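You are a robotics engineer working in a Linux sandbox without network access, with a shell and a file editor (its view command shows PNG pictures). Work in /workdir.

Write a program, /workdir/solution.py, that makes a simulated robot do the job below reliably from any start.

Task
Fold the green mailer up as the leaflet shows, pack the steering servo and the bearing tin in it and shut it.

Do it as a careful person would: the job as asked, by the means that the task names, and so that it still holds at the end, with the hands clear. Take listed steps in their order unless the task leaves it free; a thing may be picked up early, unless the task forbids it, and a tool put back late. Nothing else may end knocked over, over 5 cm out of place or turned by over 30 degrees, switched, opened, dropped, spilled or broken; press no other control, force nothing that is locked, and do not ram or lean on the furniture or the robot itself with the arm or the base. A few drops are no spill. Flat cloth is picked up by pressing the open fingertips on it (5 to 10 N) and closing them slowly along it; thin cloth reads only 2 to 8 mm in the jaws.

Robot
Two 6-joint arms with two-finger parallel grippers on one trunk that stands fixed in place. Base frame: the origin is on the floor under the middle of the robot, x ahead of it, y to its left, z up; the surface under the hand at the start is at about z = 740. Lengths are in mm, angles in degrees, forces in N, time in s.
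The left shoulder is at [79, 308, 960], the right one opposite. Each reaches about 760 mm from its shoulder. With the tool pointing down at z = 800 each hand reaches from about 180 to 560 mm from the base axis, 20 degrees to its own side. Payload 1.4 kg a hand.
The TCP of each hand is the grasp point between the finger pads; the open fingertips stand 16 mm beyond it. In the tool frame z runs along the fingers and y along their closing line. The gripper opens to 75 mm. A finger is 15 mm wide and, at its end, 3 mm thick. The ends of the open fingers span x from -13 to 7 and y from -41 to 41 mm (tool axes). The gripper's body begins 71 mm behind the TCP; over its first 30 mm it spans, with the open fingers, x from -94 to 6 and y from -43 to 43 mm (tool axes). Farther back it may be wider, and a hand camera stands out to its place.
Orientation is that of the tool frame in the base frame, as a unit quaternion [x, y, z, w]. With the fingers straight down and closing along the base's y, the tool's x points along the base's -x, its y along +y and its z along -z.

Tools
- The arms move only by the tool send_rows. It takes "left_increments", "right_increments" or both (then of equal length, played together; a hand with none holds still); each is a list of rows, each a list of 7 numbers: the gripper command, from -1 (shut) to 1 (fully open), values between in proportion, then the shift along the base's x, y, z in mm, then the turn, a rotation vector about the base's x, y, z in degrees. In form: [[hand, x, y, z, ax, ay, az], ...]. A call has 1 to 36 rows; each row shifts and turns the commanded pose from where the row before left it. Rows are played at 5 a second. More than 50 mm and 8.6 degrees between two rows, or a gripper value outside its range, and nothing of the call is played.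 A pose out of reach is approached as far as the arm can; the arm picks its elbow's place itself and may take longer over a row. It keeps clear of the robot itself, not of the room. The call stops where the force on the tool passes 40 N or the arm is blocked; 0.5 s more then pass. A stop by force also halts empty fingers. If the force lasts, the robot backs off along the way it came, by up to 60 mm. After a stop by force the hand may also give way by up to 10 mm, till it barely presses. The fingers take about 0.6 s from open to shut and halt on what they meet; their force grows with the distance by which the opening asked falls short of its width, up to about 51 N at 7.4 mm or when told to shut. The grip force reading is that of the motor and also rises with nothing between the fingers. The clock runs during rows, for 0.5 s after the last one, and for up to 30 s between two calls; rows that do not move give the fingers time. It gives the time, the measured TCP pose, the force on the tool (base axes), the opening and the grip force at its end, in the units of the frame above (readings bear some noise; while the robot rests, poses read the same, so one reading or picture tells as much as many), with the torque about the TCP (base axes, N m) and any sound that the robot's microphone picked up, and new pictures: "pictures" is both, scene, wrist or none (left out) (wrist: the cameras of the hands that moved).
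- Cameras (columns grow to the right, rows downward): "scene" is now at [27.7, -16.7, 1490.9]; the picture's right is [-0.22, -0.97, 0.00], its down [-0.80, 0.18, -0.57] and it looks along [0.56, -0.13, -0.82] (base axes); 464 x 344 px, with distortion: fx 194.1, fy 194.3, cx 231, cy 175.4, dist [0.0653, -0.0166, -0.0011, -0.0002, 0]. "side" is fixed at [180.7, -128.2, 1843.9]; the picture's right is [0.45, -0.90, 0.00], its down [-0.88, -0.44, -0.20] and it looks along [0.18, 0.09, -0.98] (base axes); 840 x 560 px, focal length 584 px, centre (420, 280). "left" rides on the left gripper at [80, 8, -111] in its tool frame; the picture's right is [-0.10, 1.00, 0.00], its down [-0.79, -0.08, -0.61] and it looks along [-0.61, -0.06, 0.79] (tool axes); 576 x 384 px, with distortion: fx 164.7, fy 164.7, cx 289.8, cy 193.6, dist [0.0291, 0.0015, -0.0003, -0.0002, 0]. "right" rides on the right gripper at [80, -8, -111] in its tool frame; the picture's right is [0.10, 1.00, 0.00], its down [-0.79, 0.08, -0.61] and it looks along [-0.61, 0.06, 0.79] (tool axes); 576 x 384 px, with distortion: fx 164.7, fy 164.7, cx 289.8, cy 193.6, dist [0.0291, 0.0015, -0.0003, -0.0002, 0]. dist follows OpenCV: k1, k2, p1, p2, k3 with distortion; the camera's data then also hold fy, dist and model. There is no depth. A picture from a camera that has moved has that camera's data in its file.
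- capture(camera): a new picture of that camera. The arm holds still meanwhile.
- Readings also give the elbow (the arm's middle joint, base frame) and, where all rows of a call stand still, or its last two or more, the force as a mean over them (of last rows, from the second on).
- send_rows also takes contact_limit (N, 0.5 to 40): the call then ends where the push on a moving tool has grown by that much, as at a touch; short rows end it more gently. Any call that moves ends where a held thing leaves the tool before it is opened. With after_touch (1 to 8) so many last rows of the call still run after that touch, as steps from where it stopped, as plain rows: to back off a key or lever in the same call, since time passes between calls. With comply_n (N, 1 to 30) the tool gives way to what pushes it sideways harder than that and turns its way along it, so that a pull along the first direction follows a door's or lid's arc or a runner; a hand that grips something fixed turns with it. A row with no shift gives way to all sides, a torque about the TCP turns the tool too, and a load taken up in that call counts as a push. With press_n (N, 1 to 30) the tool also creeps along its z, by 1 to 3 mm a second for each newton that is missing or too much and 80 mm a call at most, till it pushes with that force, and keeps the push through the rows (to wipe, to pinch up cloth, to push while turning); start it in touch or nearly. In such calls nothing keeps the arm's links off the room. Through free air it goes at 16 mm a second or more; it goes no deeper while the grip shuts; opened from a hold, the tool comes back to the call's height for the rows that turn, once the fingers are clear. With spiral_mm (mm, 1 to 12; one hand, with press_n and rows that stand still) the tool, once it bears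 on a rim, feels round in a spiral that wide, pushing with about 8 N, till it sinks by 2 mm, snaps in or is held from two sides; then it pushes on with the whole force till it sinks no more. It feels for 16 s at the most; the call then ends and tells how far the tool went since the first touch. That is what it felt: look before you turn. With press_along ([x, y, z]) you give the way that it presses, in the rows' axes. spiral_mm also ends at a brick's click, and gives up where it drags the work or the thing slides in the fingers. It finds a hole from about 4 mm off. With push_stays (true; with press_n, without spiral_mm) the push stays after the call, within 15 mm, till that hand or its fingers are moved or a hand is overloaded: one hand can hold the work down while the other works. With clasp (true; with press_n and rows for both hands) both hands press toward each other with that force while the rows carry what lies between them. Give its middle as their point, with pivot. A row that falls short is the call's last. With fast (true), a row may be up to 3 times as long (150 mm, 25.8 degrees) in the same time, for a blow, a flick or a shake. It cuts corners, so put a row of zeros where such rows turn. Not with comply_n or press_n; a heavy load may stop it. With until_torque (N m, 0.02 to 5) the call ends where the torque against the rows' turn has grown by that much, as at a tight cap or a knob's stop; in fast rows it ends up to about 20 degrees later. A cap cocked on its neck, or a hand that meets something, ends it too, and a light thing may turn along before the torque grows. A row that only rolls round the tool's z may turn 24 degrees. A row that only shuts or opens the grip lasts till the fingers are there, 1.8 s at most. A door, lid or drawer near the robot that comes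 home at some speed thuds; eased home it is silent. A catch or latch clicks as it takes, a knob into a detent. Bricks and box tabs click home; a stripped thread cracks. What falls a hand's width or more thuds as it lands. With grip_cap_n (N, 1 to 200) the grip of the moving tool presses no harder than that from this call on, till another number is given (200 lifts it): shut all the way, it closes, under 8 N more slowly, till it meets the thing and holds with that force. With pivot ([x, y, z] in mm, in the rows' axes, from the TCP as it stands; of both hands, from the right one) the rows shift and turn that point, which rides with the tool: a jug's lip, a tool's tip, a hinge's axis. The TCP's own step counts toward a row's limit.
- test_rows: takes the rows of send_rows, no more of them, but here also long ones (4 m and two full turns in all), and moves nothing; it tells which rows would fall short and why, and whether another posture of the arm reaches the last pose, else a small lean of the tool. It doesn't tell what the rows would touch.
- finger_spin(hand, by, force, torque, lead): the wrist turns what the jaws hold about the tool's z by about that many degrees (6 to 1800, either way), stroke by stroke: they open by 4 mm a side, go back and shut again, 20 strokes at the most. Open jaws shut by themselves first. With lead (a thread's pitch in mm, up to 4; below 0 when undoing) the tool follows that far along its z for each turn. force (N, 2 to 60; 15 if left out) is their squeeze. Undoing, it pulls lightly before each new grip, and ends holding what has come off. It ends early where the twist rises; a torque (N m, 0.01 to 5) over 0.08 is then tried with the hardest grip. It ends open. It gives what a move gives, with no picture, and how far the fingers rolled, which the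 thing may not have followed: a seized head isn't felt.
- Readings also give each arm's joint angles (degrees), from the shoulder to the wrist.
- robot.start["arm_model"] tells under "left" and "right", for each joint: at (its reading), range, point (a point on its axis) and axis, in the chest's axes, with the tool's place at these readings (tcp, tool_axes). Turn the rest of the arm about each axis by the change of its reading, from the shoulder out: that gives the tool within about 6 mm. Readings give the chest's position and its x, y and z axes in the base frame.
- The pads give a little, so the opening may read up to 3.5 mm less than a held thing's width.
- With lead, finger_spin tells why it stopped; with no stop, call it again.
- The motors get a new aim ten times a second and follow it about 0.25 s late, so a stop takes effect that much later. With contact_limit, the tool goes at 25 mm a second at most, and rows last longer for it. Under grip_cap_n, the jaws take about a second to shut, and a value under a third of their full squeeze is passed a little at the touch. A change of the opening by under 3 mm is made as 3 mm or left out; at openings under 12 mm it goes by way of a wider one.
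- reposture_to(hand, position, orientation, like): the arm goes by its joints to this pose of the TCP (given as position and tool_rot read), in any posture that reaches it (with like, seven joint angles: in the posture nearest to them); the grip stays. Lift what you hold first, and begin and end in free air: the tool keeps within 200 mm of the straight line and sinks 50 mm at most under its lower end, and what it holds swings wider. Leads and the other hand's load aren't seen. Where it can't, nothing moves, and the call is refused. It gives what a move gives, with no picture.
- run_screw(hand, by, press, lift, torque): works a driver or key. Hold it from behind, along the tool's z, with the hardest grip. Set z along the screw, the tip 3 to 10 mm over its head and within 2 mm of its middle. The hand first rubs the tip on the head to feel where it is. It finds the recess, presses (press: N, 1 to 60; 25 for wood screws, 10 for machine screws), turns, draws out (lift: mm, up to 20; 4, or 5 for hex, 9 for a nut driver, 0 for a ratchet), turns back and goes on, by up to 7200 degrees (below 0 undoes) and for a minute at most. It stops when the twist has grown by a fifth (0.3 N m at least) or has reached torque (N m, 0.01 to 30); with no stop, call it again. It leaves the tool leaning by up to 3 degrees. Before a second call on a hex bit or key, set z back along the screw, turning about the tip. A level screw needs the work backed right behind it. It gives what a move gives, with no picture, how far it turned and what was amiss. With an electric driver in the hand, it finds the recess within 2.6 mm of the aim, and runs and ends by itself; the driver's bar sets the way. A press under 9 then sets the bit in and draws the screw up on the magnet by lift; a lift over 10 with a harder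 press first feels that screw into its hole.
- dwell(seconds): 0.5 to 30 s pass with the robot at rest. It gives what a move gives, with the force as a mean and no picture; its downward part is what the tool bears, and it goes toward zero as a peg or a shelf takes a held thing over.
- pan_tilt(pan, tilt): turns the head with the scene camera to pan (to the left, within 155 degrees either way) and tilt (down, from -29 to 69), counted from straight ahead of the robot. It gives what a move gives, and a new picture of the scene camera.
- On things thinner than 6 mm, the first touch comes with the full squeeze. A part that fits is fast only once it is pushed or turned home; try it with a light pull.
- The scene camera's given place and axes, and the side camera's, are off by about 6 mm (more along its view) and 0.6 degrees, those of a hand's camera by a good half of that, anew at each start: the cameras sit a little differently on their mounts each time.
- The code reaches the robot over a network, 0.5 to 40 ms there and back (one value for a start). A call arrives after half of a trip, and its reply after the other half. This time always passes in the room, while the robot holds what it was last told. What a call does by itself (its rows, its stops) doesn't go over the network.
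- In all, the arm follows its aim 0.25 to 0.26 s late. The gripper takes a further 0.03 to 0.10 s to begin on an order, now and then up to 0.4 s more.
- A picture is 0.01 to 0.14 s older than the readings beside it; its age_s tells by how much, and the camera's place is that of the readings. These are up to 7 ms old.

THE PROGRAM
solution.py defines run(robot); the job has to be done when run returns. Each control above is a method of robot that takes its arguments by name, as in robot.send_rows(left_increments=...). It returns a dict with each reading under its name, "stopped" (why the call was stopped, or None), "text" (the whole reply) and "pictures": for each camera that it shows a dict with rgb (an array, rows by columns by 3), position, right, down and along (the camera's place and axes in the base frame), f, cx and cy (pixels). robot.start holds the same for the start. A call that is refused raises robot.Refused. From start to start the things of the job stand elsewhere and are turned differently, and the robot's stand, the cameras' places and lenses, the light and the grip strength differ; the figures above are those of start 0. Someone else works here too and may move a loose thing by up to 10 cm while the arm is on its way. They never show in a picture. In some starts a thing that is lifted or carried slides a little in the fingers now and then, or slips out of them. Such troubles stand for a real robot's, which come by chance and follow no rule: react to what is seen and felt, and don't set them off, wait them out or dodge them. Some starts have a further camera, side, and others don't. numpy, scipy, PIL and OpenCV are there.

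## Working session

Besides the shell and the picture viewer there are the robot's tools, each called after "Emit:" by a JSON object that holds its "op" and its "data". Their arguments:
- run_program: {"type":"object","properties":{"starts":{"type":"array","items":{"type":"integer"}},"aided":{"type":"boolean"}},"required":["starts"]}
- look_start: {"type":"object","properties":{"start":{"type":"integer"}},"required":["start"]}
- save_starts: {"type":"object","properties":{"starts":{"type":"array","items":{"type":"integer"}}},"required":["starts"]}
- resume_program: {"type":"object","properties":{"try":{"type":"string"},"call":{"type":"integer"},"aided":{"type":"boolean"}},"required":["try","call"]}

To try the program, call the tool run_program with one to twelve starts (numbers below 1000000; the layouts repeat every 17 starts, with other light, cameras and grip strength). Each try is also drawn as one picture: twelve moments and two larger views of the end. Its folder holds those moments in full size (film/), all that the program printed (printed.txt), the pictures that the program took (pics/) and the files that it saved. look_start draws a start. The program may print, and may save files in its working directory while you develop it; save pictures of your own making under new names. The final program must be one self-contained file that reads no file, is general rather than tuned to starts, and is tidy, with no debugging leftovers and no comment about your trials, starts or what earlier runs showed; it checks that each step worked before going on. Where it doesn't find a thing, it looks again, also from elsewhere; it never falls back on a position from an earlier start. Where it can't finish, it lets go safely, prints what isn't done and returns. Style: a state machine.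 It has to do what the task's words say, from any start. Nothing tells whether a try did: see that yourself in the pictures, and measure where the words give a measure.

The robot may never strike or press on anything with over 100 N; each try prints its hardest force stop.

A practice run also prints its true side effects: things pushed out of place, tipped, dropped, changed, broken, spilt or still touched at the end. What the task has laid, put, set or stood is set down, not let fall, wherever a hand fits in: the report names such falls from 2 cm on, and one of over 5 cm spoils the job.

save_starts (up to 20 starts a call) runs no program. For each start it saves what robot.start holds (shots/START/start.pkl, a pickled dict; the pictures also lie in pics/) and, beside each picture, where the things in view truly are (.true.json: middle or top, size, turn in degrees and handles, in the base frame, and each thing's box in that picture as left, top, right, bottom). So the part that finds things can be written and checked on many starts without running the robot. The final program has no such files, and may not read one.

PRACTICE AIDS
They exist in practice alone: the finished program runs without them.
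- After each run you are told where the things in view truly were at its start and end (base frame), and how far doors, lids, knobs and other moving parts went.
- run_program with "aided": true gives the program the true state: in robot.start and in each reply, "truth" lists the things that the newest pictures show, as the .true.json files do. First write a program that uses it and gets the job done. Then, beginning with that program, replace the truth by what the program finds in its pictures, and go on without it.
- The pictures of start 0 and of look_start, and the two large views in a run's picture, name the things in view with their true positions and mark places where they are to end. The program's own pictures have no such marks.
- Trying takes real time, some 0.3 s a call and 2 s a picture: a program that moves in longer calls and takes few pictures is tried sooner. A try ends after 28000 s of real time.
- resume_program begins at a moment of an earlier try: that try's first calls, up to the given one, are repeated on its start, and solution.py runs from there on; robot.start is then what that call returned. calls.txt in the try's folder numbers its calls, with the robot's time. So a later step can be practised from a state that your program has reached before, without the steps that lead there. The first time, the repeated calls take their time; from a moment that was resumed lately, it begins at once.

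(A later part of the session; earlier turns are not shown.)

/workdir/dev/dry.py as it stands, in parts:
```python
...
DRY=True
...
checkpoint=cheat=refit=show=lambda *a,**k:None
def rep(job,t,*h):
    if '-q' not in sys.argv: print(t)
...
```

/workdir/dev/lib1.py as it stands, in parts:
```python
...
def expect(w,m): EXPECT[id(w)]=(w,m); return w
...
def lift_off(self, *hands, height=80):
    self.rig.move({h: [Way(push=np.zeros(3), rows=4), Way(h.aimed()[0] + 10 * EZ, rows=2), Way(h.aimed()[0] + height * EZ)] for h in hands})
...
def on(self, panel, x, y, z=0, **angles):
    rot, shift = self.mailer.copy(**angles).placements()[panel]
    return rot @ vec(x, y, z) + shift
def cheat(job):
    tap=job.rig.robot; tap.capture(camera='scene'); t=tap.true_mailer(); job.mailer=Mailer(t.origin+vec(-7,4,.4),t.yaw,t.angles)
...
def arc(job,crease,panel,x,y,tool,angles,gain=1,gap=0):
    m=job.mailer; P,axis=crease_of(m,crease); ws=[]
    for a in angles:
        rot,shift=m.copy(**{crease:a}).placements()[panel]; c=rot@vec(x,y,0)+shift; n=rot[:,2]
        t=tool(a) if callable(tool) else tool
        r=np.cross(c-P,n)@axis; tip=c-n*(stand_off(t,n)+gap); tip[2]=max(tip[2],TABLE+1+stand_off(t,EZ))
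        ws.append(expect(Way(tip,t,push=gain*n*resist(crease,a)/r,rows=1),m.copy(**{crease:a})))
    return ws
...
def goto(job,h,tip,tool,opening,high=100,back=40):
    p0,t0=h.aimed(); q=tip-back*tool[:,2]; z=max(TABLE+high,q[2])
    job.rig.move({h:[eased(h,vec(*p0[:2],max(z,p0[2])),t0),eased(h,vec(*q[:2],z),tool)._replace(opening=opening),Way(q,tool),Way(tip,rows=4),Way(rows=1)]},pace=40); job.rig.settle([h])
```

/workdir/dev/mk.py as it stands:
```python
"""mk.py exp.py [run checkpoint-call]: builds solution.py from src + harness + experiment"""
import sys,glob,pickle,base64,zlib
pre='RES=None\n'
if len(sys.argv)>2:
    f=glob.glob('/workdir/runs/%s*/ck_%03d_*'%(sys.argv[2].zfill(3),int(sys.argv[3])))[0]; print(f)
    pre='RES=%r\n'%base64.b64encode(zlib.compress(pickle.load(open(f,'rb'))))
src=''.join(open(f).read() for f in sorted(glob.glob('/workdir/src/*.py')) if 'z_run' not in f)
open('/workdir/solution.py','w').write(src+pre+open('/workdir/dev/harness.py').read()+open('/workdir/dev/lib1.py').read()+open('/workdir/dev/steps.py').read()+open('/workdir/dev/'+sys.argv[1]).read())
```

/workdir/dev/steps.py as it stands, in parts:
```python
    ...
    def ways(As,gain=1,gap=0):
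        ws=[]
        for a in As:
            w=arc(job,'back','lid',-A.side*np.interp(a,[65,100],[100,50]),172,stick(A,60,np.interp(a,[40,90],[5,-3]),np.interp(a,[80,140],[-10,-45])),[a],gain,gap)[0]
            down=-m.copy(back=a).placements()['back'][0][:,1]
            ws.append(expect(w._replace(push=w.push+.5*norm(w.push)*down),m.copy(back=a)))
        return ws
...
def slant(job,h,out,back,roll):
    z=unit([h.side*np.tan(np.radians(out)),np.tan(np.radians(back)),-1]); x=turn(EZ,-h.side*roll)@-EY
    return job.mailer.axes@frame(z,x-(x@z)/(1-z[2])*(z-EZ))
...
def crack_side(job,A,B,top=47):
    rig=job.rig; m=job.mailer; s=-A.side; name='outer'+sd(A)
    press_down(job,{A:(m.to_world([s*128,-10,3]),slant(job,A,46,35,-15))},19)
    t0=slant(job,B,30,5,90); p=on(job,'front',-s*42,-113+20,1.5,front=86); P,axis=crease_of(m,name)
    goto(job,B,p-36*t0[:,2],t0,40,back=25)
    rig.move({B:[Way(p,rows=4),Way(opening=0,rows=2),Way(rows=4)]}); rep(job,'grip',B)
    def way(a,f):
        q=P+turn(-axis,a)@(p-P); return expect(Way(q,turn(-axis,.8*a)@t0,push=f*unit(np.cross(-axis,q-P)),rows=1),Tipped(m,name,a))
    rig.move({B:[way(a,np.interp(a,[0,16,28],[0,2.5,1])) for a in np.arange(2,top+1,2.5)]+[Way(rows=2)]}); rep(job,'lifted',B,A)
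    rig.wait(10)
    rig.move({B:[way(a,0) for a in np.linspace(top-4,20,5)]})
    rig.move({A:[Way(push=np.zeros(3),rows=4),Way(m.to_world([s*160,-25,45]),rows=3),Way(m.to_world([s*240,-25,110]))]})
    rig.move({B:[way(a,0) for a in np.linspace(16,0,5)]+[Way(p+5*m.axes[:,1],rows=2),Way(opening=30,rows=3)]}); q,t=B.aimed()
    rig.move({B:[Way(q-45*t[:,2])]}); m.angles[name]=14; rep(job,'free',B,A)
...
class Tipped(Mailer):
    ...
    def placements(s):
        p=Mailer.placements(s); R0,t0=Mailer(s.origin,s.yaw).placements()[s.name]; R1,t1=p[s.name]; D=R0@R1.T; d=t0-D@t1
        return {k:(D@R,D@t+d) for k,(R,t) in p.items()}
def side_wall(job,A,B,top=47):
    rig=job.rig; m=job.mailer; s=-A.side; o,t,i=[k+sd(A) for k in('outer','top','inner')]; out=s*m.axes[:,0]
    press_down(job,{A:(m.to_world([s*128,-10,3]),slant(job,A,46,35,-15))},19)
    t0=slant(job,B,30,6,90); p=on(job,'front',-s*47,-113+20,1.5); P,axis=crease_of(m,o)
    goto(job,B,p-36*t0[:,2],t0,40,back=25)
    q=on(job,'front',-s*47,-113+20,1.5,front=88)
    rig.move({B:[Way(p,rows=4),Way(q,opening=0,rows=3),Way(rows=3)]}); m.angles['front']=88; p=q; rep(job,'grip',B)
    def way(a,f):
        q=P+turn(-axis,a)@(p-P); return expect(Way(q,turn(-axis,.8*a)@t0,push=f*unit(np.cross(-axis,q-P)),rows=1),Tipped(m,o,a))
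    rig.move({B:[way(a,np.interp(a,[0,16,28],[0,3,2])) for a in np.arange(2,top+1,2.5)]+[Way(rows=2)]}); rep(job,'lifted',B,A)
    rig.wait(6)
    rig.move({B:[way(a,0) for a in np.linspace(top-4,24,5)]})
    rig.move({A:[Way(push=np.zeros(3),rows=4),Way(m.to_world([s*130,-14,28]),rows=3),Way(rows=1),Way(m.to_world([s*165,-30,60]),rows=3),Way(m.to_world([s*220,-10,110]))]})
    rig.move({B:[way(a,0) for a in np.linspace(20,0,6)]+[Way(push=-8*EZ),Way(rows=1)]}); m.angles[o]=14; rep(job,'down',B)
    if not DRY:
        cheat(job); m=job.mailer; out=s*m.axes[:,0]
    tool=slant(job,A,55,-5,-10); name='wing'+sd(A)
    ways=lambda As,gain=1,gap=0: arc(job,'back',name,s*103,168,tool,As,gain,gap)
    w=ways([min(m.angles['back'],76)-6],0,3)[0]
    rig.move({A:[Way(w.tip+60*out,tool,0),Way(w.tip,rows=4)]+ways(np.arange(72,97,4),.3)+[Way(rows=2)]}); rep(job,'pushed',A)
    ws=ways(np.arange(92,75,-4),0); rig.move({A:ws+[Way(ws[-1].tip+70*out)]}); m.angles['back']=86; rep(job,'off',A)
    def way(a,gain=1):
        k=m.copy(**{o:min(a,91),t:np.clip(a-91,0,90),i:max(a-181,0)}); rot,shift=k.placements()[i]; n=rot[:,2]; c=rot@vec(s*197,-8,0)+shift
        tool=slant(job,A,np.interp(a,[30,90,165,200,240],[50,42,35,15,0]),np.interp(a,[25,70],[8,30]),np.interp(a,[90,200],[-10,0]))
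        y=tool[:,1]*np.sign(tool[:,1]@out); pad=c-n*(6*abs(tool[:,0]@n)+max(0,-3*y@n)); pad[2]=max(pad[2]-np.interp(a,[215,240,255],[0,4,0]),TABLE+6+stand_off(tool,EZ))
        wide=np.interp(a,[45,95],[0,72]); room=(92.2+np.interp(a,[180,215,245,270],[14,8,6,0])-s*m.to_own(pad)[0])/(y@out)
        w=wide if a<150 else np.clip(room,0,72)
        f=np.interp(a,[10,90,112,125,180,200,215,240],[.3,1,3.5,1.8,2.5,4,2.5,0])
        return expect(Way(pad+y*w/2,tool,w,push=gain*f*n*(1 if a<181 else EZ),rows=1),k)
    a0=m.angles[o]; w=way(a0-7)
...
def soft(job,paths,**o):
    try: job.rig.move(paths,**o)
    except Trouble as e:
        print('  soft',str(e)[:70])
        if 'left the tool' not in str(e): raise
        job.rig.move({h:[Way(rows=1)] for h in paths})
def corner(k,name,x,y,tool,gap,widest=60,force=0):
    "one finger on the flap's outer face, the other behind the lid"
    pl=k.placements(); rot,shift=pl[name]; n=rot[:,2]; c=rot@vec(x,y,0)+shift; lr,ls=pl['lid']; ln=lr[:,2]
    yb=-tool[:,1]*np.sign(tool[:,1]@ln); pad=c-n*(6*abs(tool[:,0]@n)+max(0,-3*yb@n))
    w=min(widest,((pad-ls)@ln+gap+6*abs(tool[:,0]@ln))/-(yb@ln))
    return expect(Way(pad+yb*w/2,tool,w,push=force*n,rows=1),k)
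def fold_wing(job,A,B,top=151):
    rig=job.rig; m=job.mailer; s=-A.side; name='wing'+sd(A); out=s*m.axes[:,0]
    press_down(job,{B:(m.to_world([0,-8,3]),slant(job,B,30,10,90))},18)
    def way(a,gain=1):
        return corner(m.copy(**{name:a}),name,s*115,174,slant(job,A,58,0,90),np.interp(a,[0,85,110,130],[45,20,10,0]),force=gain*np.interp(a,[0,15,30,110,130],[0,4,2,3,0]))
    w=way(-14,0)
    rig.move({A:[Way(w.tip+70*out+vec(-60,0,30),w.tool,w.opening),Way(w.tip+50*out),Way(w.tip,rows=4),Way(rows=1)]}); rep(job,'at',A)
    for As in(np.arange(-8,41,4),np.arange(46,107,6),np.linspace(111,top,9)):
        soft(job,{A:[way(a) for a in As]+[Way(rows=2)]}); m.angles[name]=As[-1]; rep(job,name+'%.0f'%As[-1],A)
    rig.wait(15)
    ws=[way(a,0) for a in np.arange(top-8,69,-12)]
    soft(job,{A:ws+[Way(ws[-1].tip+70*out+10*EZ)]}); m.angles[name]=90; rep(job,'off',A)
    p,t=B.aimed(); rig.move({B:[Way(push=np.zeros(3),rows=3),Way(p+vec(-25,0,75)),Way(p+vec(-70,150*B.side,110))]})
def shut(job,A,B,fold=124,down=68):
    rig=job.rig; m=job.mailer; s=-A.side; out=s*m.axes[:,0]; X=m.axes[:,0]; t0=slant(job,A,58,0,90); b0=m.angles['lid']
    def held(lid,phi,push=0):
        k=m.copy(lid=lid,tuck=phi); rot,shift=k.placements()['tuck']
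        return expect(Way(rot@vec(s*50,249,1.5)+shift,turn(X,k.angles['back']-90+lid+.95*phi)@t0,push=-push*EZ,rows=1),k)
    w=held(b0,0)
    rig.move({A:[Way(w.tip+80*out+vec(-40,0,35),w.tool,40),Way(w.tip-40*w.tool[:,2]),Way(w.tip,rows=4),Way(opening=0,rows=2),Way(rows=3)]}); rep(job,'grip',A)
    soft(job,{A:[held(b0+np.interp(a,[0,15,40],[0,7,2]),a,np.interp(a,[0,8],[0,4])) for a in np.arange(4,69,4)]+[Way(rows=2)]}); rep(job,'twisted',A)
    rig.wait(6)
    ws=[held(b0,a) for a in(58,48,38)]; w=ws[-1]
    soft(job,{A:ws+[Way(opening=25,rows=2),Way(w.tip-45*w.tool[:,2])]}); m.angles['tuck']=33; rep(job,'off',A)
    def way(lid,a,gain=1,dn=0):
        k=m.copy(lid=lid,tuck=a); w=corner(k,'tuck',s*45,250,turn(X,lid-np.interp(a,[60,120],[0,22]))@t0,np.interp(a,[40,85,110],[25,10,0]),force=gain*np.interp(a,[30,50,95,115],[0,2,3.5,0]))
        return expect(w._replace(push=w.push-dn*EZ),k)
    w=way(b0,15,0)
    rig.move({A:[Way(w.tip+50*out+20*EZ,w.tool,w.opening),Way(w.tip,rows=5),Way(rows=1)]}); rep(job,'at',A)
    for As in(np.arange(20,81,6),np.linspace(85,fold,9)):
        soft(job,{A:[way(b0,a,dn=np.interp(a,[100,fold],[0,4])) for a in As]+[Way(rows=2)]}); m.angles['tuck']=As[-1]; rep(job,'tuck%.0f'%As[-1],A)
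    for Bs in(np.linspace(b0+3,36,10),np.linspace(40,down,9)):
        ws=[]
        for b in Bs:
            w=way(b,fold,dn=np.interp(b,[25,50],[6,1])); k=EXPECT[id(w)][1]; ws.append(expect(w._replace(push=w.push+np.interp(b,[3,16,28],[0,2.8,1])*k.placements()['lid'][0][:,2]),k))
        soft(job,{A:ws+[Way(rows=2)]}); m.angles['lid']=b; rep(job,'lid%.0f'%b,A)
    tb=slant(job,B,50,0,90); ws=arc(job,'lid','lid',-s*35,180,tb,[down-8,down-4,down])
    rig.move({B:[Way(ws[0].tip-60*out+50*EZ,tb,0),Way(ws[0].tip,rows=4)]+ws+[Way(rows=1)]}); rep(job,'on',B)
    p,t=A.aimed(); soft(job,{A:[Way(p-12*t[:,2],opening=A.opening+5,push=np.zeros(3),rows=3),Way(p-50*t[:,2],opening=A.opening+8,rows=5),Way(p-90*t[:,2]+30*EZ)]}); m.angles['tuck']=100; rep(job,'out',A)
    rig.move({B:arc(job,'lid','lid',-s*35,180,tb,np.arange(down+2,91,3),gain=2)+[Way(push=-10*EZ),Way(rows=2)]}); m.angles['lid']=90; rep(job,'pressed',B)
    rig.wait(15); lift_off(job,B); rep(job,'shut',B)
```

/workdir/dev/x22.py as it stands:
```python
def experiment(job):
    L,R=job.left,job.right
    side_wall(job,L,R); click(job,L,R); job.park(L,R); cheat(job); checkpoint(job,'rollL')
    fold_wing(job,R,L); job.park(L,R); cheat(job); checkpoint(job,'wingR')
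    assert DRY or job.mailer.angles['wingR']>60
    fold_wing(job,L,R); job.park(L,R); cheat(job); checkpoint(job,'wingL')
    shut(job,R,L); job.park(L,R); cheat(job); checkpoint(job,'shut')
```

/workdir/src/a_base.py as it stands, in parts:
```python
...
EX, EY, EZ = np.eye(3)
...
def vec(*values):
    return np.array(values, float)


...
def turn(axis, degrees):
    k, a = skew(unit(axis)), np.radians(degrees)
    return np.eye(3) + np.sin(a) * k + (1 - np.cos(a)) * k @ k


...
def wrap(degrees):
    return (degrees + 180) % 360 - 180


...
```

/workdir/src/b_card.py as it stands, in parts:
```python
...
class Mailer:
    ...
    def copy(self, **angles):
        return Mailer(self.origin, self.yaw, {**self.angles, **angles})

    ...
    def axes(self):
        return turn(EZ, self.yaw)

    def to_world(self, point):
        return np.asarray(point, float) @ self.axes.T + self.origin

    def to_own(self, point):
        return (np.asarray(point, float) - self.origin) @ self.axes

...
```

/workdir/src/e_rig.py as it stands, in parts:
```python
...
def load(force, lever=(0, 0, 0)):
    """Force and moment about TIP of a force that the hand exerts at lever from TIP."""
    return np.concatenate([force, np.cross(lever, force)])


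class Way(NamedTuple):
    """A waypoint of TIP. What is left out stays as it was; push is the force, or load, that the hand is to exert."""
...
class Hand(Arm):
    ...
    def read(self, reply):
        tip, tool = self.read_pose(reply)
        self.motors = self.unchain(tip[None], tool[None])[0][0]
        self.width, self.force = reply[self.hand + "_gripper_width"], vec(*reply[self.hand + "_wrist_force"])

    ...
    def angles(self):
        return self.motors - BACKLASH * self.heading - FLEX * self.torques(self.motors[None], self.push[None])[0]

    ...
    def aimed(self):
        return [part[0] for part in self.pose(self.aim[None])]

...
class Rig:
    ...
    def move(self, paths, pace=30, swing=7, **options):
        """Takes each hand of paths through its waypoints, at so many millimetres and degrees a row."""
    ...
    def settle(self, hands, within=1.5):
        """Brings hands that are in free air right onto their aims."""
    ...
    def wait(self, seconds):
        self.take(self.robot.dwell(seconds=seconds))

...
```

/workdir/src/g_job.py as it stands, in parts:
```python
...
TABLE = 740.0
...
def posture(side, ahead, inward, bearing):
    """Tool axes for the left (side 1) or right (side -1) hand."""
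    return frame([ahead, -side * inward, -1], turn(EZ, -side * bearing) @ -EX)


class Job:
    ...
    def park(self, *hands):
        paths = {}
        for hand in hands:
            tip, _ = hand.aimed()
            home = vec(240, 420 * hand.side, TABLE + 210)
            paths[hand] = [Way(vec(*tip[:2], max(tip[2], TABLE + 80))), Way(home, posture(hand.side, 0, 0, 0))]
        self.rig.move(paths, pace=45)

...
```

```bash
cd /workdir
python3 - <<'E'
s=open('/workdir/dev/steps.py').read()
a=s.index("def side_wall")
s=s[:a]+s[a:].replace("slant(job,A,46,35,-15))},19)","slant(job,A,48,30,-27))},12)",1).replace("m.angles[o]=14; rep(job,'down',B)","m.angles[o]=14; rep(job,'down',B); assert DRY or rig.robot.truth['green mailer']['tilt']<5",1)
s=s.replace("slant(job,B,30,10,90))},18)","slant(job,B,30,10,90))},15)")
open('/workdir/dev/steps.py','w').write(s)
E
python3 dev/mk.py x22.py 42 339 && python3 dev/dry.py -q | grep -e TROU -e 'side_wall:98' -e 'side_wall>press' | cut -c1-150
```

```text
/workdir/runs/042_start15/ck_339_rollR.pkl
   side_wall:980 n10 R.front 2@6
   side_wall:983 n21 L.wingL 0@16; R.front 1@10; R.topR 6@18; R.innerR 5@18
   side_wall:985 n5 L.wingL 0@0; R.front 1@3; R.topR 7@0; R.innerR 6@0
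   side_wall:987 n9 R.front 1@0
```

Emit:
{"op": "resume_program", "data": {"try": "042_start15", "call": 339, "aided": true}}

```text
start 15: the program ran to its end; ended at 685 s after 45 calls; force stops 0; side effects: px mailer front is still touched; px mailer left side is still touched; px mailer left inner is still touched; picture: runs/045_start15/film.png
truly, at the start (base frame, mm): green mailer middle [364.0, -44.0, 741.0], turned -73.0 degrees; steering servo middle [481.0, 223.0, 750.0], turned -75.0 degrees; green mailer inside top [367.0, -43.0, 743.0], turned -73.0 degrees; bearing tin middle [467.0, -410.0, 748.0], turned -74.0 degrees; green mailer left outer wall middle [328.0, 71.0, 741.0], turned to -0.0 degrees (shut 90.0, open 0.0); green mailer left wall top middle [318.0, 102.0, 741.0], turned to 0.0 degrees (shut 90.0, open 0.0); green mailer left inner wall middle [308.0, 133.0, 741.0], turned to 0.0 degrees (shut 90.0, open 0.0); green mailer left back ear middle [409.0, 86.0, 741.0], turned to 0.0 degrees (shut 90.0, open 0.0); green mailer left front ear middle [252.0, 37.0, 741.0], turned to -0.0 degrees (shut 90.0, open 0.0); green mailer back wall middle [443.0, -19.0, 741.0], turned to -0.0 degrees (shut 90.0, open 0.0); green mailer front wall middle [284.0, -69.0, 741.0], turned to 0.0 degrees (shut 90.0, open 0.0); green mailer left lid wing middle [492.0, 102.0, 741.0], turned to 0.0 degrees (shut 90.0, open 0.0); green mailer lid middle [521.0, 5.0, 741.0], turned to -0.0 degrees (shut 90.0, open 0.0); green mailer right outer wall middle [400.0, -159.0, 741.0], turned to -0.0 degrees (shut 90.0, open 0.0); green mailer right back ear middle [475.0, -126.0, 741.0], turned to 0.0 degrees (shut 90.0, open 0.0);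 green mailer right front ear middle [318.0, -175.0, 741.0], turned to -0.0 degrees (shut 90.0, open 0.0)
truly, at the end (base frame, mm): green mailer middle [413.0, -29.0, 741.0], turned -93.0 degrees; steering servo middle [432.0, 280.0, 750.0], turned -169.0 degrees; green mailer inside top [417.0, -29.0, 743.0], turned -93.0 degrees; bearing tin middle [467.0, -410.0, 748.0], turned -74.0 degrees; green mailer left front ear middle [386.0, 61.0, 771.0], turned to 89.5 degrees (shut 90.0, open 0.0); green mailer left inner wall middle [418.0, 55.0, 774.0], turned to 109.4 degrees (shut 90.0, open 0.0); green mailer left outer wall middle [418.0, 62.0, 771.0], turned to 89.9 degrees (shut 90.0, open 0.0); green mailer left wall top middle [418.0, 59.0, 802.0], turned to 69.3 degrees (shut 90.0, open 0.0); green mailer right front ear middle [375.0, -114.0, 771.0], turned to 89.4 degrees (shut 90.0, open 0.0); green mailer left back ear middle [449.0, 57.0, 770.0], turned to 89.5 degrees (shut 90.0, open 0.0); green mailer front wall middle [357.0, -25.0, 771.0], turned to 85.4 degrees (shut 90.0, open 0.0); green mailer right wall top middle [408.0, -116.0, 801.0], turned to 79.7 degrees (shut 90.0, open 0.0); green mailer right inner wall middle [408.0, -112.0, 773.0], turned to 99.5 degrees (shut 90.0, open 0.0); green mailer right outer wall middle [408.0, -120.0, 771.0], turned to 89.6 degrees (shut 90.0, open 0.0); green mailer left lid wing middle [473.0, 69.0, 853.0], turned to 0.3 degrees (shut 90.0, open 0.0); green mailer back wall middle [467.0, -32.0, 771.0], turned to 89.1 degrees (shut 90.0, open 0.0)
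truly, parts that move: green mailer left outer wall turns from 90 (shut) to 0 (open) degrees: -0 at the start, -0 to 89.9 on the way, 89.9 at the end; green mailer left wall top turns from 90 (shut) to 0 (open) degrees: 0 at the start, -0.2 to 86.2 on the way, 69.3 at the end; green mailer left inner wall turns from 90 (shut) to 0 (open) degrees: 0 at the start, -0.3 to 109.4 on the way, 109.4 at the end; green mailer left back ear turns from 90 (shut) to 0 (open) degrees: 0 at the start, 0 to 89.5 on the way, 89.5 at the end; green mailer left front ear turns from 90 (shut) to 0 (open) degrees: -0 at the start, -0 to 89.5 on the way, 89.5 at the end; green mailer back wall turns from 90 (shut) to 0 (open) degrees: -0 at the start, -0 to 90.8 on the way, 89.1 at the end; green mailer front wall turns from 90 (shut) to 0 (open) degrees: 0 at the start, 0 to 89.8 on the way, 85.4 at the end; green mailer left lid wing turns from 90 (shut) to 0 (open) degrees: 0 at the start, 0 to 3.9 on the way, 0.3 at the end
352 grip  R(48,-57,43) e(1,-1,2) r(-0,-0,0) F(4,-4,3) w3 | Lbackear=84 Lfrontear=86 back=88 front=87 lid=4 Router=90 Rbackear=90 Rfrontear=90 Rinner=99 Rtop=80 M(402,-5,742) -90 t0
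355 lifted  R(-13,-56,126) e(12,-1,-2) r(-1,-3,-0) F(9,-3,-5) w3 L(-127,-12,4) e(1,-2,1) r(1,-2,-1) F(-0,-2,12) w0 | Louter=39 M(401,16,801) -90 t40
360 down  R(45,-60,43) e(-2,-5,2) r(-1,1,0) F(-2,0,16) w3 | Louter=20 M(400,-6,742) -91 t0
363 pushed  L(-104,49,112) e(-1,3,-3) r(1,0,0) F(-2,6,-0) w0 | front=90 Llidwing=4 lid=6 M(400,-6,745) -91 t3
365 off  L(-174,90,114) e(-1,5,2) r(1,-0,1) F(2,-7,0) w0 | back=91 Llidwing=1 lid=4 M(400,-6,745) -91 t3
368 under  L(-195,-9,19) e(0,-1,-2) r(-0,0,0) F(-2,3,-3) w0 |  M(400,-6,745) -91 t3
370 a90  L(-148,7,80) e(-28,15,-6) r(2,5,5) F(-11,4,2) w64 | Louter=64 Ltop=6 Linner=4 Lbackear=88 front=88 M(407,-16,742) -94 t0
372 a165  L(-126,32,65) e(-51,37,7) r(4,5,9) F(-22,-3,13) w70 | Louter=55 Ltop=16 Linner=15 M(416,-41,741) -99 t0
374 a200  L(-69,10,54) e(5,16,10) r(3,-1,-0) F(-3,-2,4) w60 | Louter=83 Ltop=86 Linner=26 Lfrontear=89 back=89 M(414,-40,742) -96 t1
376 a245  L(-60,6,34) e(20,14,12) r(3,-4,-1) F(-0,-1,2) w35 | Louter=88 Linner=67 Lbackear=89 M(413,-34,743) -94 t2
379 shut  L(-66,4,31) e(21,12,13) r(3,-3,-3) F(7,3,2) w9 | Louter=90 Ltop=70 Linner=109 front=86 M(413,-29,742) -93 t1
Traceback (most recent call last):
  File "solution.py", line 734, in run
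    experiment(job)
    ~~~~~~~~~~^^^^^
  File "solution.py", line 1078, in experiment
    side_wall(job,L,R); click(job,L,R); job.park(L,R); cheat(job); checkpoint(job,'rollL')
                        ~~~~~^^^^^^^^^
  File "solution.py", line 1017, in click
    else: raise Trouble('no click')
          ^^^^^^^^^^^^^^^^^^^^^^^^^
<run_path>.Trouble: no click
```

```bash
cd /workdir
python3 - <<'E'
s=open('/workdir/dev/steps.py').read()
a=s.index("def side_wall")
t=s[a:]
t=t.replace("    rig.move({A:[Way(w.tip+60*out,tool,0),Way(w.tip,rows=4)]+ways(np.arange(72,97,4),.3)+[Way(rows=2)]}); rep(job,'pushed',A)\n    ws=ways(np.arange(92,75,-4),0); rig.move({A:ws+[Way(ws[-1].tip+70*out)]}); m.angles['back']=86; rep(job,'off',A)\n",
"    if m.angles['back']<82:\n        rig.move({A:[Way(w.tip+60*out,tool,0),Way(w.tip,rows=4)]+ways(np.arange(72,93,4),.3)+[Way(rows=2)]}); rep(job,'pushed',A)\n        ws=ways(np.arange(88,75,-4),0); rig.move({A:ws+[Way(ws[-1].tip+70*out)]}); m.angles['back']=86; rep(job,'off',A)\n")
t=t.replace("slant(job,A,48,30,-27))},12)","slant(job,A,50,36,-27))},12)")
open('/workdir/dev/steps.py','w').write(s[:a]+t)
E
python3 dev/mk.py x22.py 42 339 && python3 dev/dry.py -q | grep -e TROU -e 'side_wall:98' -e 'side_wall>press' | cut -c1-150
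```

```text
/workdir/runs/042_start15/ck_339_rollR.pkl
   side_wall>press_down:746 n6 L.table 7@1
   side_wall:980 n10 L.table 7@0; R.front 2@6
   side_wall:983 n21 L.table 7@0; L.innerL 5@17; L.wingL 0@14; R.front 1@10; R.topR 6@18; R.innerR 5@18
   side_wall:985 n5 L.table 7@0; L.innerL 5@1; L.wingL 0@0; R.front 1@3; R.topR 7@0; R.innerR 6@0
   side_wall:986 n14 L.table 7@0
   side_wall:987 n9 R.front 1@0
```

Emit:
{"op": "resume_program", "data": {"try": "042_start15", "call": 339, "aided": true}}

```text
start 15: the program ran to its end; ended at 854 s after 113 calls; force stops 0; side effects: none; picture: runs/046_start15/film.png
truly, at the start (base frame, mm): green mailer middle [364.0, -44.0, 741.0], turned -73.0 degrees; steering servo middle [481.0, 223.0, 750.0], turned -75.0 degrees; green mailer inside top [367.0, -43.0, 743.0], turned -73.0 degrees; bearing tin middle [467.0, -410.0, 748.0], turned -74.0 degrees; green mailer left outer wall middle [328.0, 71.0, 741.0], turned to -0.0 degrees (shut 90.0, open 0.0); green mailer left wall top middle [318.0, 102.0, 741.0], turned to 0.0 degrees (shut 90.0, open 0.0); green mailer left inner wall middle [308.0, 133.0, 741.0], turned to 0.0 degrees (shut 90.0, open 0.0); green mailer left back ear middle [409.0, 86.0, 741.0], turned to 0.0 degrees (shut 90.0, open 0.0); green mailer left front ear middle [252.0, 37.0, 741.0], turned to -0.0 degrees (shut 90.0, open 0.0); green mailer back wall middle [443.0, -19.0, 741.0], turned to -0.0 degrees (shut 90.0, open 0.0); green mailer front wall middle [284.0, -69.0, 741.0], turned to 0.0 degrees (shut 90.0, open 0.0); green mailer left lid wing middle [492.0, 102.0, 741.0], turned to 0.0 degrees (shut 90.0, open 0.0); green mailer lid middle [521.0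, 5.0, 741.0], turned to -0.0 degrees (shut 90.0, open 0.0); green mailer right outer wall middle [400.0, -159.0, 741.0], turned to -0.0 degrees (shut 90.0, open 0.0); green mailer right back ear middle [475.0, -126.0, 741.0], turned to 0.0 degrees (shut 90.0, open 0.0); green mailer right front ear middle [318.0, -175.0, 741.0], turned to -0.0 degrees (shut 90.0, open 0.0)
truly, at the end (base frame, mm): green mailer middle [463.0, -72.0, 795.0], turned -130.0 degrees; steering servo middle [432.0, 280.0, 750.0], turned -169.0 degrees; green mailer inside top [462.0, -71.0, 799.0], turned -130.0 degrees; bearing tin middle [467.0, -410.0, 748.0], turned -74.0 degrees; green mailer right outer wall middle [382.0, -122.0, 797.0], turned to 89.6 degrees (shut 90.0, open 0.0); green mailer right wall top middle [361.0, -100.0, 798.0], turned to 79.7 degrees (shut 90.0, open 0.0); green mailer right lid wing middle [350.0, -81.0, 798.0], turned to 87.8 degrees (shut 90.0, open 0.0); green mailer back wall middle [442.0, -54.0, 850.0], turned to 91.3 degrees (shut 90.0, open 0.0)
truly, parts that move: green mailer left outer wall turns from 90 (shut) to 0 (open) degrees: -0 at the start, -0 to 90.4 on the way, 89.6 at the end; green mailer left wall top turns from 90 (shut) to 0 (open) degrees: 0 at the start, -0.2 to 99.2 on the way, 80.8 at the end; green mailer left inner wall turns from 90 (shut) to 0 (open) degrees: 0 at the start, -0.3 to 109 on the way, 98.5 at the end; green mailer left back ear turns from 90 (shut) to 0 (open) degrees: 0 at the start, 0 to 90 on the way, 89.5 at the end; green mailer left front ear turns from 90 (shut) to 0 (open) degrees: -0 at the start, -0 to 90 on the way, 89.5 at the end; green mailer back wall turns from 90 (shut) to 0 (open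) degrees: -0 at the start, -0 to 91.3 on the way, 91.3 at the end; green mailer front wall turns from 90 (shut) to 0 (open) degrees: 0 at the start, 0 to 89.6 on the way, 89.6 at the end; green mailer left lid wing turns from 90 (shut) to 0 (open) degrees: 0 at the start, 0 to 147.5 on the way, 88.1 at the end
(399,-10,743) -91 t1
373 shut  L(-87,-3,26) e(0,5,8) r(1,-0,0) F(1,0,4) w8 | Ltop=71 Linner=109 M(400,-11,742) -91 t0
   sound 375 heard click, click
376 cap6.0  L(-87,-2,23) e(1,6,7) r(2,-0,-0) F(-1,-1,10) w9 | Ltop=80 Linner=100 M(400,-11,741) -91 t0
380 off  L(-202,-22,105) e(-4,1,1) r(0,0,1) F(-0,-5,-0) w35 |  M(400,-11,744) -91 t2
392 at  R(112,82,120) e(-0,0,-2) r(0,0,0) F(1,5,-1) w34 |  M(399,-11,741) -91 t0
394 wingR40  R(112,70,120) e(2,10,-0) r(2,-0,-0) F(1,7,-1) w53 | back=90 Rlidwing=20 M(399,-11,741) -91 t0
396 wingR106  R(73,43,120) e(-0,2,-0) r(1,0,0) F(2,5,-2) w49 | Rlidwing=105 M(399,-11,741) -91 t0
398 wingR151  R(58,45,117) e(9,3,-4) r(0,-1,-1) F(5,-5,1) w22 | lid=0 Rlidwing=141 M(399,-11,741) -91 t0
401 off  R(167,50,131) e(1,1,1) r(0,0,-1) F(-2,-4,-0) w57 | Rlidwing=86 M(399,-11,741) -91 t0
411 at  L(-112,82,119) e(0,-1,-3) r(-0,-0,-0) F(-1,6,-0) w33 | lid=2 M(400,-11,741) -91 t0
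413 wingL40  L(-113,68,119) e(-2,8,-2) r(2,0,-0) F(-2,7,-1) w52 | Llidwing=24 M(400,-11,741) -91 t0
415 wingL106  L(-70,40,121) e(4,-1,1) r(0,-0,-0) F(-2,4,-1) w49 | Llidwing=110 M(400,-11,741) -91 t0
417 wingL151  L(-58,45,119) e(-8,1,-2) r(-0,1,1) F(-4,-5,1) w20 | Llidwing=145 M(400,-11,741) -91 t0
420 off  L(-168,53,132) e(-2,4,1) r(0,0,1) F(2,-5,-0) w58 | Llidwing=88 M(400,-11,741) -91 t0
425 grip  R(52,49,195) e(1,2,-1) r(0,0,-0) F(1,0,4) w2 |  M(402,-10,742) -92 t0
427 twisted  R(48,10,172) e(-2,-5,-2) r(-0,0,1) F(1,-0,7) w2 | lid=16 tuck=51 M(415,-9,741) -90 t0
430 off  R(88,20,215) e(-1,6,8) r(2,1,-1) F(-1,2,1) w25 | lid=4 tuck=28 M(460,-14,741) -103 t0
432 at  R(46,62,201) e(1,2,3) r(1,0,-0) F(1,1,2) w28 |  M(460,-14,741) -103 t0
434 tuck80  R(45,43,176) e(-0,2,3) r(1,1,-0) F(-1,-4,2) w44 | lid=16 M(459,-14,742) -104 t0
436 tuck124  R(41,37,172) e(-4,0,29) r(-1,5,-0) F(0,-6,11) w36 | lid=24 tuck=4 M(458,-12,741) -104 t0
  soft stopped in row 9 (right hand): the held thing left the tool; the comma
439 lid36  R(51,-19,110) e(-0,0,0) r(0,0,0) F(0,-1,1) w36 | lid=66 tuck=-13 Rlidwing=88 M(455,-23,741) -98 t0
441 lid68  R(49,-33,71) e(4,-5,-8) r(-1,-1,-0) F(0,1,4) w35 | lid=79 tuck=-1 M(452,-22,745) -97 t4
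443 on  L(-36,-11,87) e(-1,-5,-5) r(-1,1,-0) F(-0,1,2) w0 |  M(452,-22,747) -97 t5
445 out  R(120,-47,169) e(-2,15,27) r(6,2,-1) F(-1,-2,0) w44 |  M(452,-22,746) -97 t5
447 pressed  L(-55,-35,34) e(-20,-22,-35) r(-5,6,2) F(1,0,1) w0 | lid=44 tuck=2 M(463,-72,795) -130 t88
450 shut  L(-35,-4,150) e(0,8,1) r(2,1,1) F(1,-1,-1) w0 |  M(463,-72,795) -130 t88
```

```bash
cd /workdir && head -9 runs/046_start15/printed.txt; ls runs/046_start15/*.pkl; python3 dev/sheet.py 46 right 425,427,430,432,434,436 0 0 576 384 0.72 3
```

```text
350 grip  R(47,-56,41) e(-0,-1,0) r(0,-0,0) F(4,-3,2) w3 | Lbackear=84 Lfrontear=86 back=88 front=86 lid=4 Router=90 Rbackear=90 Rfrontear=90 Rinner=99 Rtop=80 M(403,-5,742) -89 t0
353 lifted  R(-12,-57,124) e(13,-1,-5) r(-1,-3,-0) F(9,-3,-6) w3 L(-126,-8,5) e(2,2,2) r(1,-1,-1) F(-3,-1,13) w0 | Louter=39 M(401,15,801) -90 t40
358 down  R(48,-61,41) e(0,-6,1) r(-1,0,0) F(-1,-0,14) w3 | Louter=20 M(399,-11,742) -91 t0
362 under  L(-195,-10,20) e(0,-2,-2) r(-0,0,0) F(-3,3,-2) w0 |  M(399,-10,742) -91 t1
364 a90  L(-119,-10,87) e(1,-1,1) r(-0,-0,-0) F(-1,2,0) w65 | Louter=86 Ltop=6 Linner=5 Lbackear=89 Lfrontear=89 front=88 M(399,-10,743) -91 t2
366 a165  L(-73,-6,58) e(2,-1,0) r(-0,-0,-0) F(-1,-3,4) w72 | Louter=90 Ltop=64 Linner=13 M(399,-10,743) -91 t1
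368 a200  L(-73,-6,42) e(0,-0,-2) r(-0,-0,-0) F(-1,-3,3) w60 | Ltop=99 M(399,-10,743) -91 t1
370 a245  L(-75,-5,29) e(6,3,7) r(1,-1,-0) F(-1,-2,4) w35 | Linner=44 M(399,-10,743) -91 t1
373 shut  L(-87,-3,26) e(0,5,8) r(1,-0,0) F(1,0,4) w8 | Ltop=71 Linner=109 M(400,-11,742) -91 t0
runs/046_start15/ck_383_rollL.pkl
runs/046_start15/ck_404_wingR.pkl
runs/046_start15/ck_423_wingL.pkl
runs/046_start15/ck_452_shut.pkl
runs/046_start15/log.pkl
```

View /workdir/tmp/a.png

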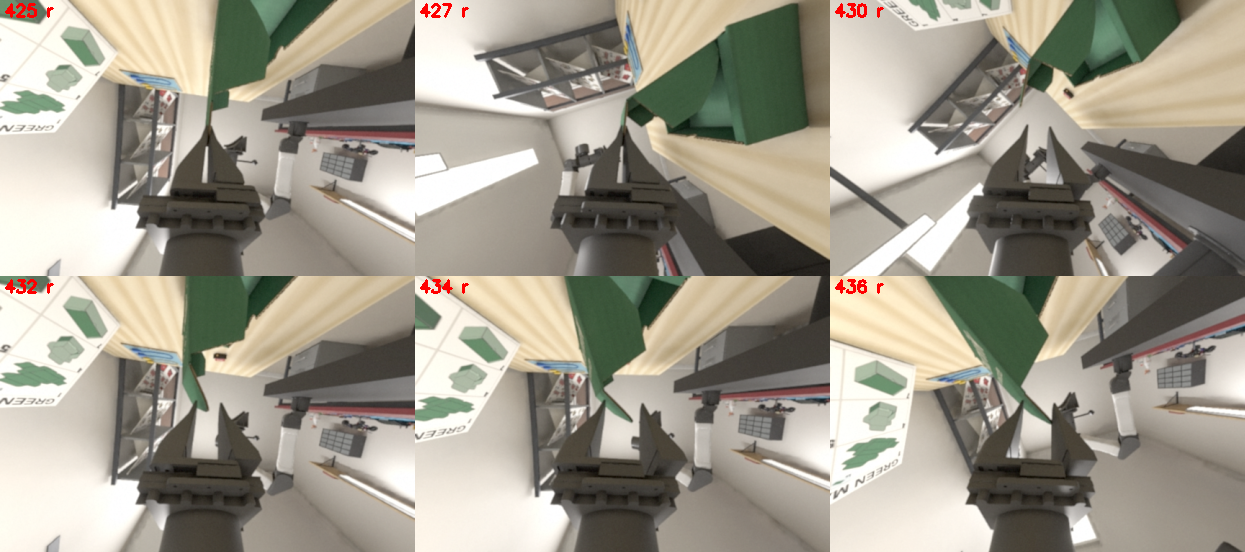

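```bash
cd /workdir
python3 - <<'E'
import pickle
L=pickle.load(open('/workdir/runs/046_start15/log.pkl','rb'))
print([(e['n'],k) for e in L for k in e['r'] if 'leant' in k])
for e in L[::-1]:
    t=[t for t in e['r']['truth'] if 'servo' in t['name'] or 'tin' in t['name']]
    if len(t)==2: print(t); break
s=open('/workdir/dev/steps.py').read()
a=s.index("def shut(")
s=s[:a]+'''def shut(job,A,B,twist=80,fold=122,down=68):
    rig=job.rig; m=job.mailer; s=-A.side; out=s*m.axes[:,0]; X=m.axes[:,0]; t0=slant(job,A,58,0,90); b0=m.angles['lid']
    tb=slant(job,B,22,6,90); pb=on(job,'front',-s*45,-113+20,1.5)
    goto(job,B,pb-36*tb[:,2],tb,25,back=25); rig.move({B:[Way(pb,rows=4),Way(opening=0,rows=2),Way(push=-8*EZ),Way(rows=2)]}); rep(job,'hold',B)
    def held(lid,phi,push=0):
        k=m.copy(lid=lid,tuck=phi); rot,shift=k.placements()['tuck']
        return expect(Way(rot@vec(s*50,249,1.5)+shift,turn(X,k.angles['back']-90+lid+.95*phi)@t0,push=-push*EZ,rows=1),k)
    w=held(b0,0)
    rig.move({A:[Way(w.tip+80*out+vec(-40,0,35),w.tool,40),Way(w.tip-40*w.tool[:,2]),Way(w.tip,rows=4),Way(opening=0,rows=2),Way(rows=3)]}); rep(job,'grip',A)
    soft(job,{A:[held(b0+np.interp(a,[0,15,40],[0,3,0]),a,np.interp(a,[0,8],[0,3])) for a in np.arange(4,twist+1,4)]+[Way(rows=2)]}); rep(job,'twisted',A)
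    rig.wait(6)
    ws=[held(b0,a) for a in np.linspace(twist-8,44,4)]; w=ws[-1]
    soft(job,{A:ws+[Way(opening=25,rows=2),Way(w.tip-45*w.tool[:,2])]}); m.angles['tuck']=40; rep(job,'off',A)
    def way(lid,a,gain=1,dn=0):
        k=m.copy(lid=lid,tuck=a); w=corner(k,'tuck',s*45,250,turn(X,lid-np.interp(a,[60,120],[0,22]))@t0,np.interp(a,[40,85,110],[25,10,0]),force=gain*np.interp(a,[30,50,95,115],[0,2,3.5,0]))
        return expect(w._replace(push=w.push-dn*EZ),k)
    w=way(b0,18,0)
    rig.move({A:[Way(w.tip+50*out+20*EZ,w.tool,w.opening),Way(w.tip,rows=5),Way(rows=1)]}); rep(job,'at',A)
    for As in(np.arange(24,81,6),np.linspace(85,fold,9)):
        soft(job,{A:[way(b0,a,dn=np.interp(a,[100,fold],[0,4])) for a in As]+[Way(rows=2)]}); m.angles['tuck']=As[-1]; rep(job,'tuck%.0f'%As[-1],A)
    q,t=B.aimed(); rig.move({B:[Way(push=np.zeros(3),rows=2),Way(opening=25,rows=3),Way(q-35*t[:,2]),Way(q-35*t[:,2]-130*out+10*EZ)]})
    for Bs in(np.linspace(b0+3,36,10),np.linspace(40,down,9)):
        ws=[]
        for b in Bs:
            w=way(b,fold,dn=np.interp(b,[25,50],[6,1])); k=EXPECT[id(w)][1]; ws.append(expect(w._replace(push=w.push+np.interp(b,[3,16,28],[0,2.8,1])*k.placements()['lid'][0][:,2]),k))
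        soft(job,{A:ws+[Way(rows=2)]}); m.angles['lid']=b; rep(job,'lid%.0f'%b,A)
    tb=slant(job,B,50,0,90); ws=arc(job,'lid','lid',-s*35,180,tb,[down-8,down-4,down])
    rig.move({B:[Way(ws[0].tip-60*out+50*EZ,tb,0),Way(ws[0].tip,rows=4)]+ws+[Way(rows=1)]}); rep(job,'on',B)
    p,t=A.aimed(); soft(job,{A:[Way(opening=A.opening+12,push=np.zeros(3),rows=3),Way(p-50*t[:,2],opening=A.opening+16,rows=5),Way(p-60*t[:,2]+60*out+10*EZ)]}); m.angles['tuck']=100; rep(job,'out',A)
    rig.move({B:arc(job,'lid','lid',-s*35,180,tb,np.arange(down+2,91,3),gain=2)+[Way(push=-10*EZ),Way(rows=2)]}); m.angles['lid']=90; rep(job,'pressed',B)
    rig.wait(15); lift_off(job,B); rep(job,'shut',B)
def pack(job,h,name,width):
    rig=job.rig; m=job.mailer; s=-h.side
    t=rig.robot.truth[name] if not DRY else dict(centre=[440,330*h.side,750],yaw=-169)
    p=vec(*t['centre'][:2],TABLE+4)+vec(-7,4,0); rolls=[wrap(-h.side*t['yaw']+k-40)+40 for k in(0,180)] if 'servo' in name else [60]
    tool=posture(h.side,0,0,min(rolls,key=lambda r:abs(r-40)))
    goto(job,h,p+30*EZ,tool,70,high=90,back=10)
    rig.move({h:[Way(p,rows=4),Way(rows=1),Way(opening=0,rows=2),Way(rows=5)]},grip_cap_n=20); rep(job,'got',h)
    tp=slant(job,h,4,8,90); q=m.to_world([s*32,0,7])
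    rig.move({h:[Way(p+90*EZ),Way(m.to_world([s*90,-110,100]),tp),Way(m.to_world([s*32,-35,90])),Way(q+55*EZ),Way(q+15*EZ),Way(rows=1)]}); rig.settle([h]); rep(job,'over',h)
    rig.move({h:[Way(q,rows=4),Way(push=-4*EZ),Way(rows=1)]}); rep(job,'down',h)
    soft(job,{h:[Way(opening=width+14,push=np.zeros(3),rows=2),Way(rows=2)]}); rig.move({h:[Way(q+35*EZ),Way(m.to_world([s*32,-35,85]),opening=30),Way(m.to_world([s*90,-110,100]))]},grip_cap_n=200); rep(job,'off',h)
    if not DRY: t=rig.robot.truth[name]; print(name,m.to_own(t['centre']),t['yaw'],t.get('tilt'))
'''
open('/workdir/dev/steps.py','w').write(s)
E
cat > dev/x23.py <<'E'
def experiment(job):
    L,R=job.left,job.right
    pack(job,L,'steering servo',32); job.park(L); cheat(job)
    pack(job,R,'bearing tin',47); job.park(R); cheat(job); checkpoint(job,'packed')
    shut(job,R,L); job.park(L,R); cheat(job); checkpoint(job,'shut'); rep(job,'end')
E
python3 dev/mk.py x23.py 46 423 && python3 dev/dry.py -q | cut -c1-150
```

```text
[]
[{'name': 'steering servo', 'centre': [432.0, 280.0, 750.0], 'size': [54.0, 32.0, 20.0], 'yaw': -169.0, 'tilt': 0, 'foot_top_z': [740.0, 760.0]}, {'name': 'bearing tin', 'centre': [467.0, -410.0, 748.0], 'size': [47.0, 47.0, 16.0], 'yaw': -74.0, 'tilt': 0, 'foot_top_z': [740.0, 756.0]}]
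/workdir/runs/046_start15/ck_423_wingL.pkl
   pack>soft:1025 n4 L.front 1@1
   pack>soft:1025 n4 R.front 0@1
   pack:1090 n8 R.front 2@0; R.lid 8@1
   shut:1052 n10 L.front 5@5
   shut:1057 n27 L.front 5@0; R.tuck 8@23
  soft the right hand can't reach [410. -57. 909.]
TROUBLE the right hand can't reach [410. -57. 909.] [('experiment', 1096), ('shut', 1058), ('soft', 1025)]
```

```bash
cd /workdir && sed -i 's/def shut(job,A,B,twist=80/def shut(job,A,B,twist=68/; s/ws=\[held(b0,a) for a in np.linspace(twist-8,44,4)\]/ws=[held(b0,a) for a in np.linspace(twist-8,36,4)]/; s/m.angles\[.tuck.\]=40; rep/m.angles["tuck"]=33; rep/; s/tp=slant(job,h,4,8,90); q=m.to_world(\[s\*32,0,7\])/tp=slant(job,h,3,4,90); q=m.to_world([s*32,1,7])/; s/opening=width+14/opening=width+8/; s/Way(m.to_world(\[s\*32,-35,90\])),Way(q+55\*EZ)/Way(m.to_world([s*32,-15,95])),Way(q+60*EZ)/; s/Way(q+35\*EZ),Way(m.to_world(\[s\*32,-35,85\]),opening=30)/Way(q+30*EZ),Way(q+45*EZ,opening=20),Way(m.to_world([s*32,-25,90]))/' dev/steps.py && python3 dev/mk.py x23.py 46 423 && python3 dev/dry.py -q | cut -c1-150
```

```text
/workdir/runs/046_start15/ck_423_wingL.pkl
   pack:1088 n27 L.lid 8@23; L.tuck -6@25
   pack:1089 n6 L.lid 7@3; L.tuck -6@0; L.wingL 5@3
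   pack>soft:1025 n4 L.lid 7@0; L.tuck -6@0; L.wingL 5@0
   pack:1090 n8 L.tuck -5@0
   pack:1088 n23 R.tuck -6@21
   pack:1089 n6 R.lid 6@3; R.tuck -6@3; R.wingR 5@3
   pack>soft:1025 n4 R.front 2@1; R.lid 6@0; R.tuck -6@0; R.wingR 6@0
   pack:1090 n10 R.lid 6@1; R.tuck -6@0
   shut:1052 n10 L.front 5@5
   shut:1057 n27 L.front 5@0; R.tuck 8@23
   shut>soft:1025 n19 L.front 5@0; R.tuck 8@0
   shut>soft:1025 n8 L.front 5@0; R.tuck 8@0
   shut:1066 n11 L.front 5@0
   shut>soft:1025 n12 L.front 5@0; R.tuck 6@0
   shut>soft:1025 n11 L.front 5@0; R.lid 4@6; R.wingR 6@6
   shut:1069 n12 L.front 5@0; R.lid 5@0; R.wingR 7@0; pair 37@1
   shut>soft:1025 n12 R.lid 5@2; R.wingR 7@3
   shut>soft:1025 n11 R.body 13@8; R.front 5@8; R.lid 5@0; R.wingR 7@0
   shut:1076 n13 R.front 5@0; R.lid 0@9; R.tuck 0@9; R.wingR 1@9
   shut>soft:1025 n11 R.body 14@0; R.front 3@1; R.lid 7@0; R.J3 0@9
   park:651 n20 R.J3 1@0
```

```bash
cd /workdir && sed -i 's/tp=slant(job,h,3,4,90); q=m.to_world(\[s\*32,1,7\])/tp=slant(job,h,3,7,90); q=m.to_world([s*32,3,7])/' dev/steps.py && python3 - <<'E'
s=open('/workdir/dev/steps.py').read()
s=s.replace("X=m.axes[:,0]; t0=slant(job,A,58,0,90); b0","X=m.axes[:,0]; t0=slant(job,A,LEAN,0,90); b0").replace("def shut(","LEAN=66\ndef shut(")
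s=s.replace("soft(job,{A:[Way(opening=A.opening+12,push=np.zeros(3),rows=3),Way(p-50*t[:,2],opening=A.opening+16,rows=5),Way(p-60*t[:,2]+60*out+10*EZ)]})","soft(job,{A:[Way(opening=A.opening+12,push=np.zeros(3),rows=3),Way(p+45*out-10*t[:,2],opening=A.opening+16,rows=5),Way(p+110*out-10*t[:,2]+20*EZ,turn(X,-15)@t)]})")
s=s.replace("rig.move({B:[Way(push=np.zeros(3),rows=2),Way(opening=25,rows=3),Way(q-35*t[:,2]),Way(q-35*t[:,2]-130*out+10*EZ)]})","rig.move({B:[Way(push=np.zeros(3),rows=2),Way(opening=16,rows=3),Way(q-35*t[:,2]),Way(q-35*t[:,2]-130*out+10*EZ)]})")
open('/workdir/dev/steps.py','w').write(s)
E
python3 dev/mk.py x23.py 46 423 && python3 dev/dry.py -q | cut -c1-150
```

```text
/workdir/runs/046_start15/ck_423_wingL.pkl
   pack:1089 n27 L.tuck 2@25
   pack:1090 n6 L.tuck 2@0; L.wingL 7@3
   pack>soft:1025 n4 L.tuck 2@0; L.wingL 7@0
   pack:1091 n8 L.tuck 2@0
   pack:1089 n23 R.tuck 2@21
   pack:1090 n6 R.tuck 2@3; R.wingR 7@3
   pack>soft:1025 n4 R.front 0@1; R.tuck 2@0; R.wingR 7@0
   pack:1091 n10 R.front 8@0; R.lid 7@1; R.tuck 2@0
   shut:1053 n10 L.front 5@5
   shut:1058 n28 L.front 5@0; R.tuck 8@24
   shut>soft:1025 n19 L.front 5@0; R.tuck 8@0
   shut>soft:1025 n8 L.front 5@0; R.tuck 8@3
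   shut:1067 n11 L.front 5@0; R.tuck 8@9
   shut>soft:1025 n12 L.front 5@0; R.tuck 4@0
   shut>soft:1025 n11 L.front 5@0; R.lid 3@6; R.tuck 6@8; R.wingR 5@6
   shut:1070 n12 L.front 5@0; R.lid 3@0; R.tuck 6@0; R.wingR 5@0; pair 37@1
   shut>soft:1025 n12 R.lid 3@1; R.tuck 6@1; R.wingR 5@2
  soft the right hand can't reach [363. -51. 820.]
TROUBLE the right hand can't reach [363. -51. 820.] [('experiment', 1097), ('shut', 1075), ('soft', 1025)]
```

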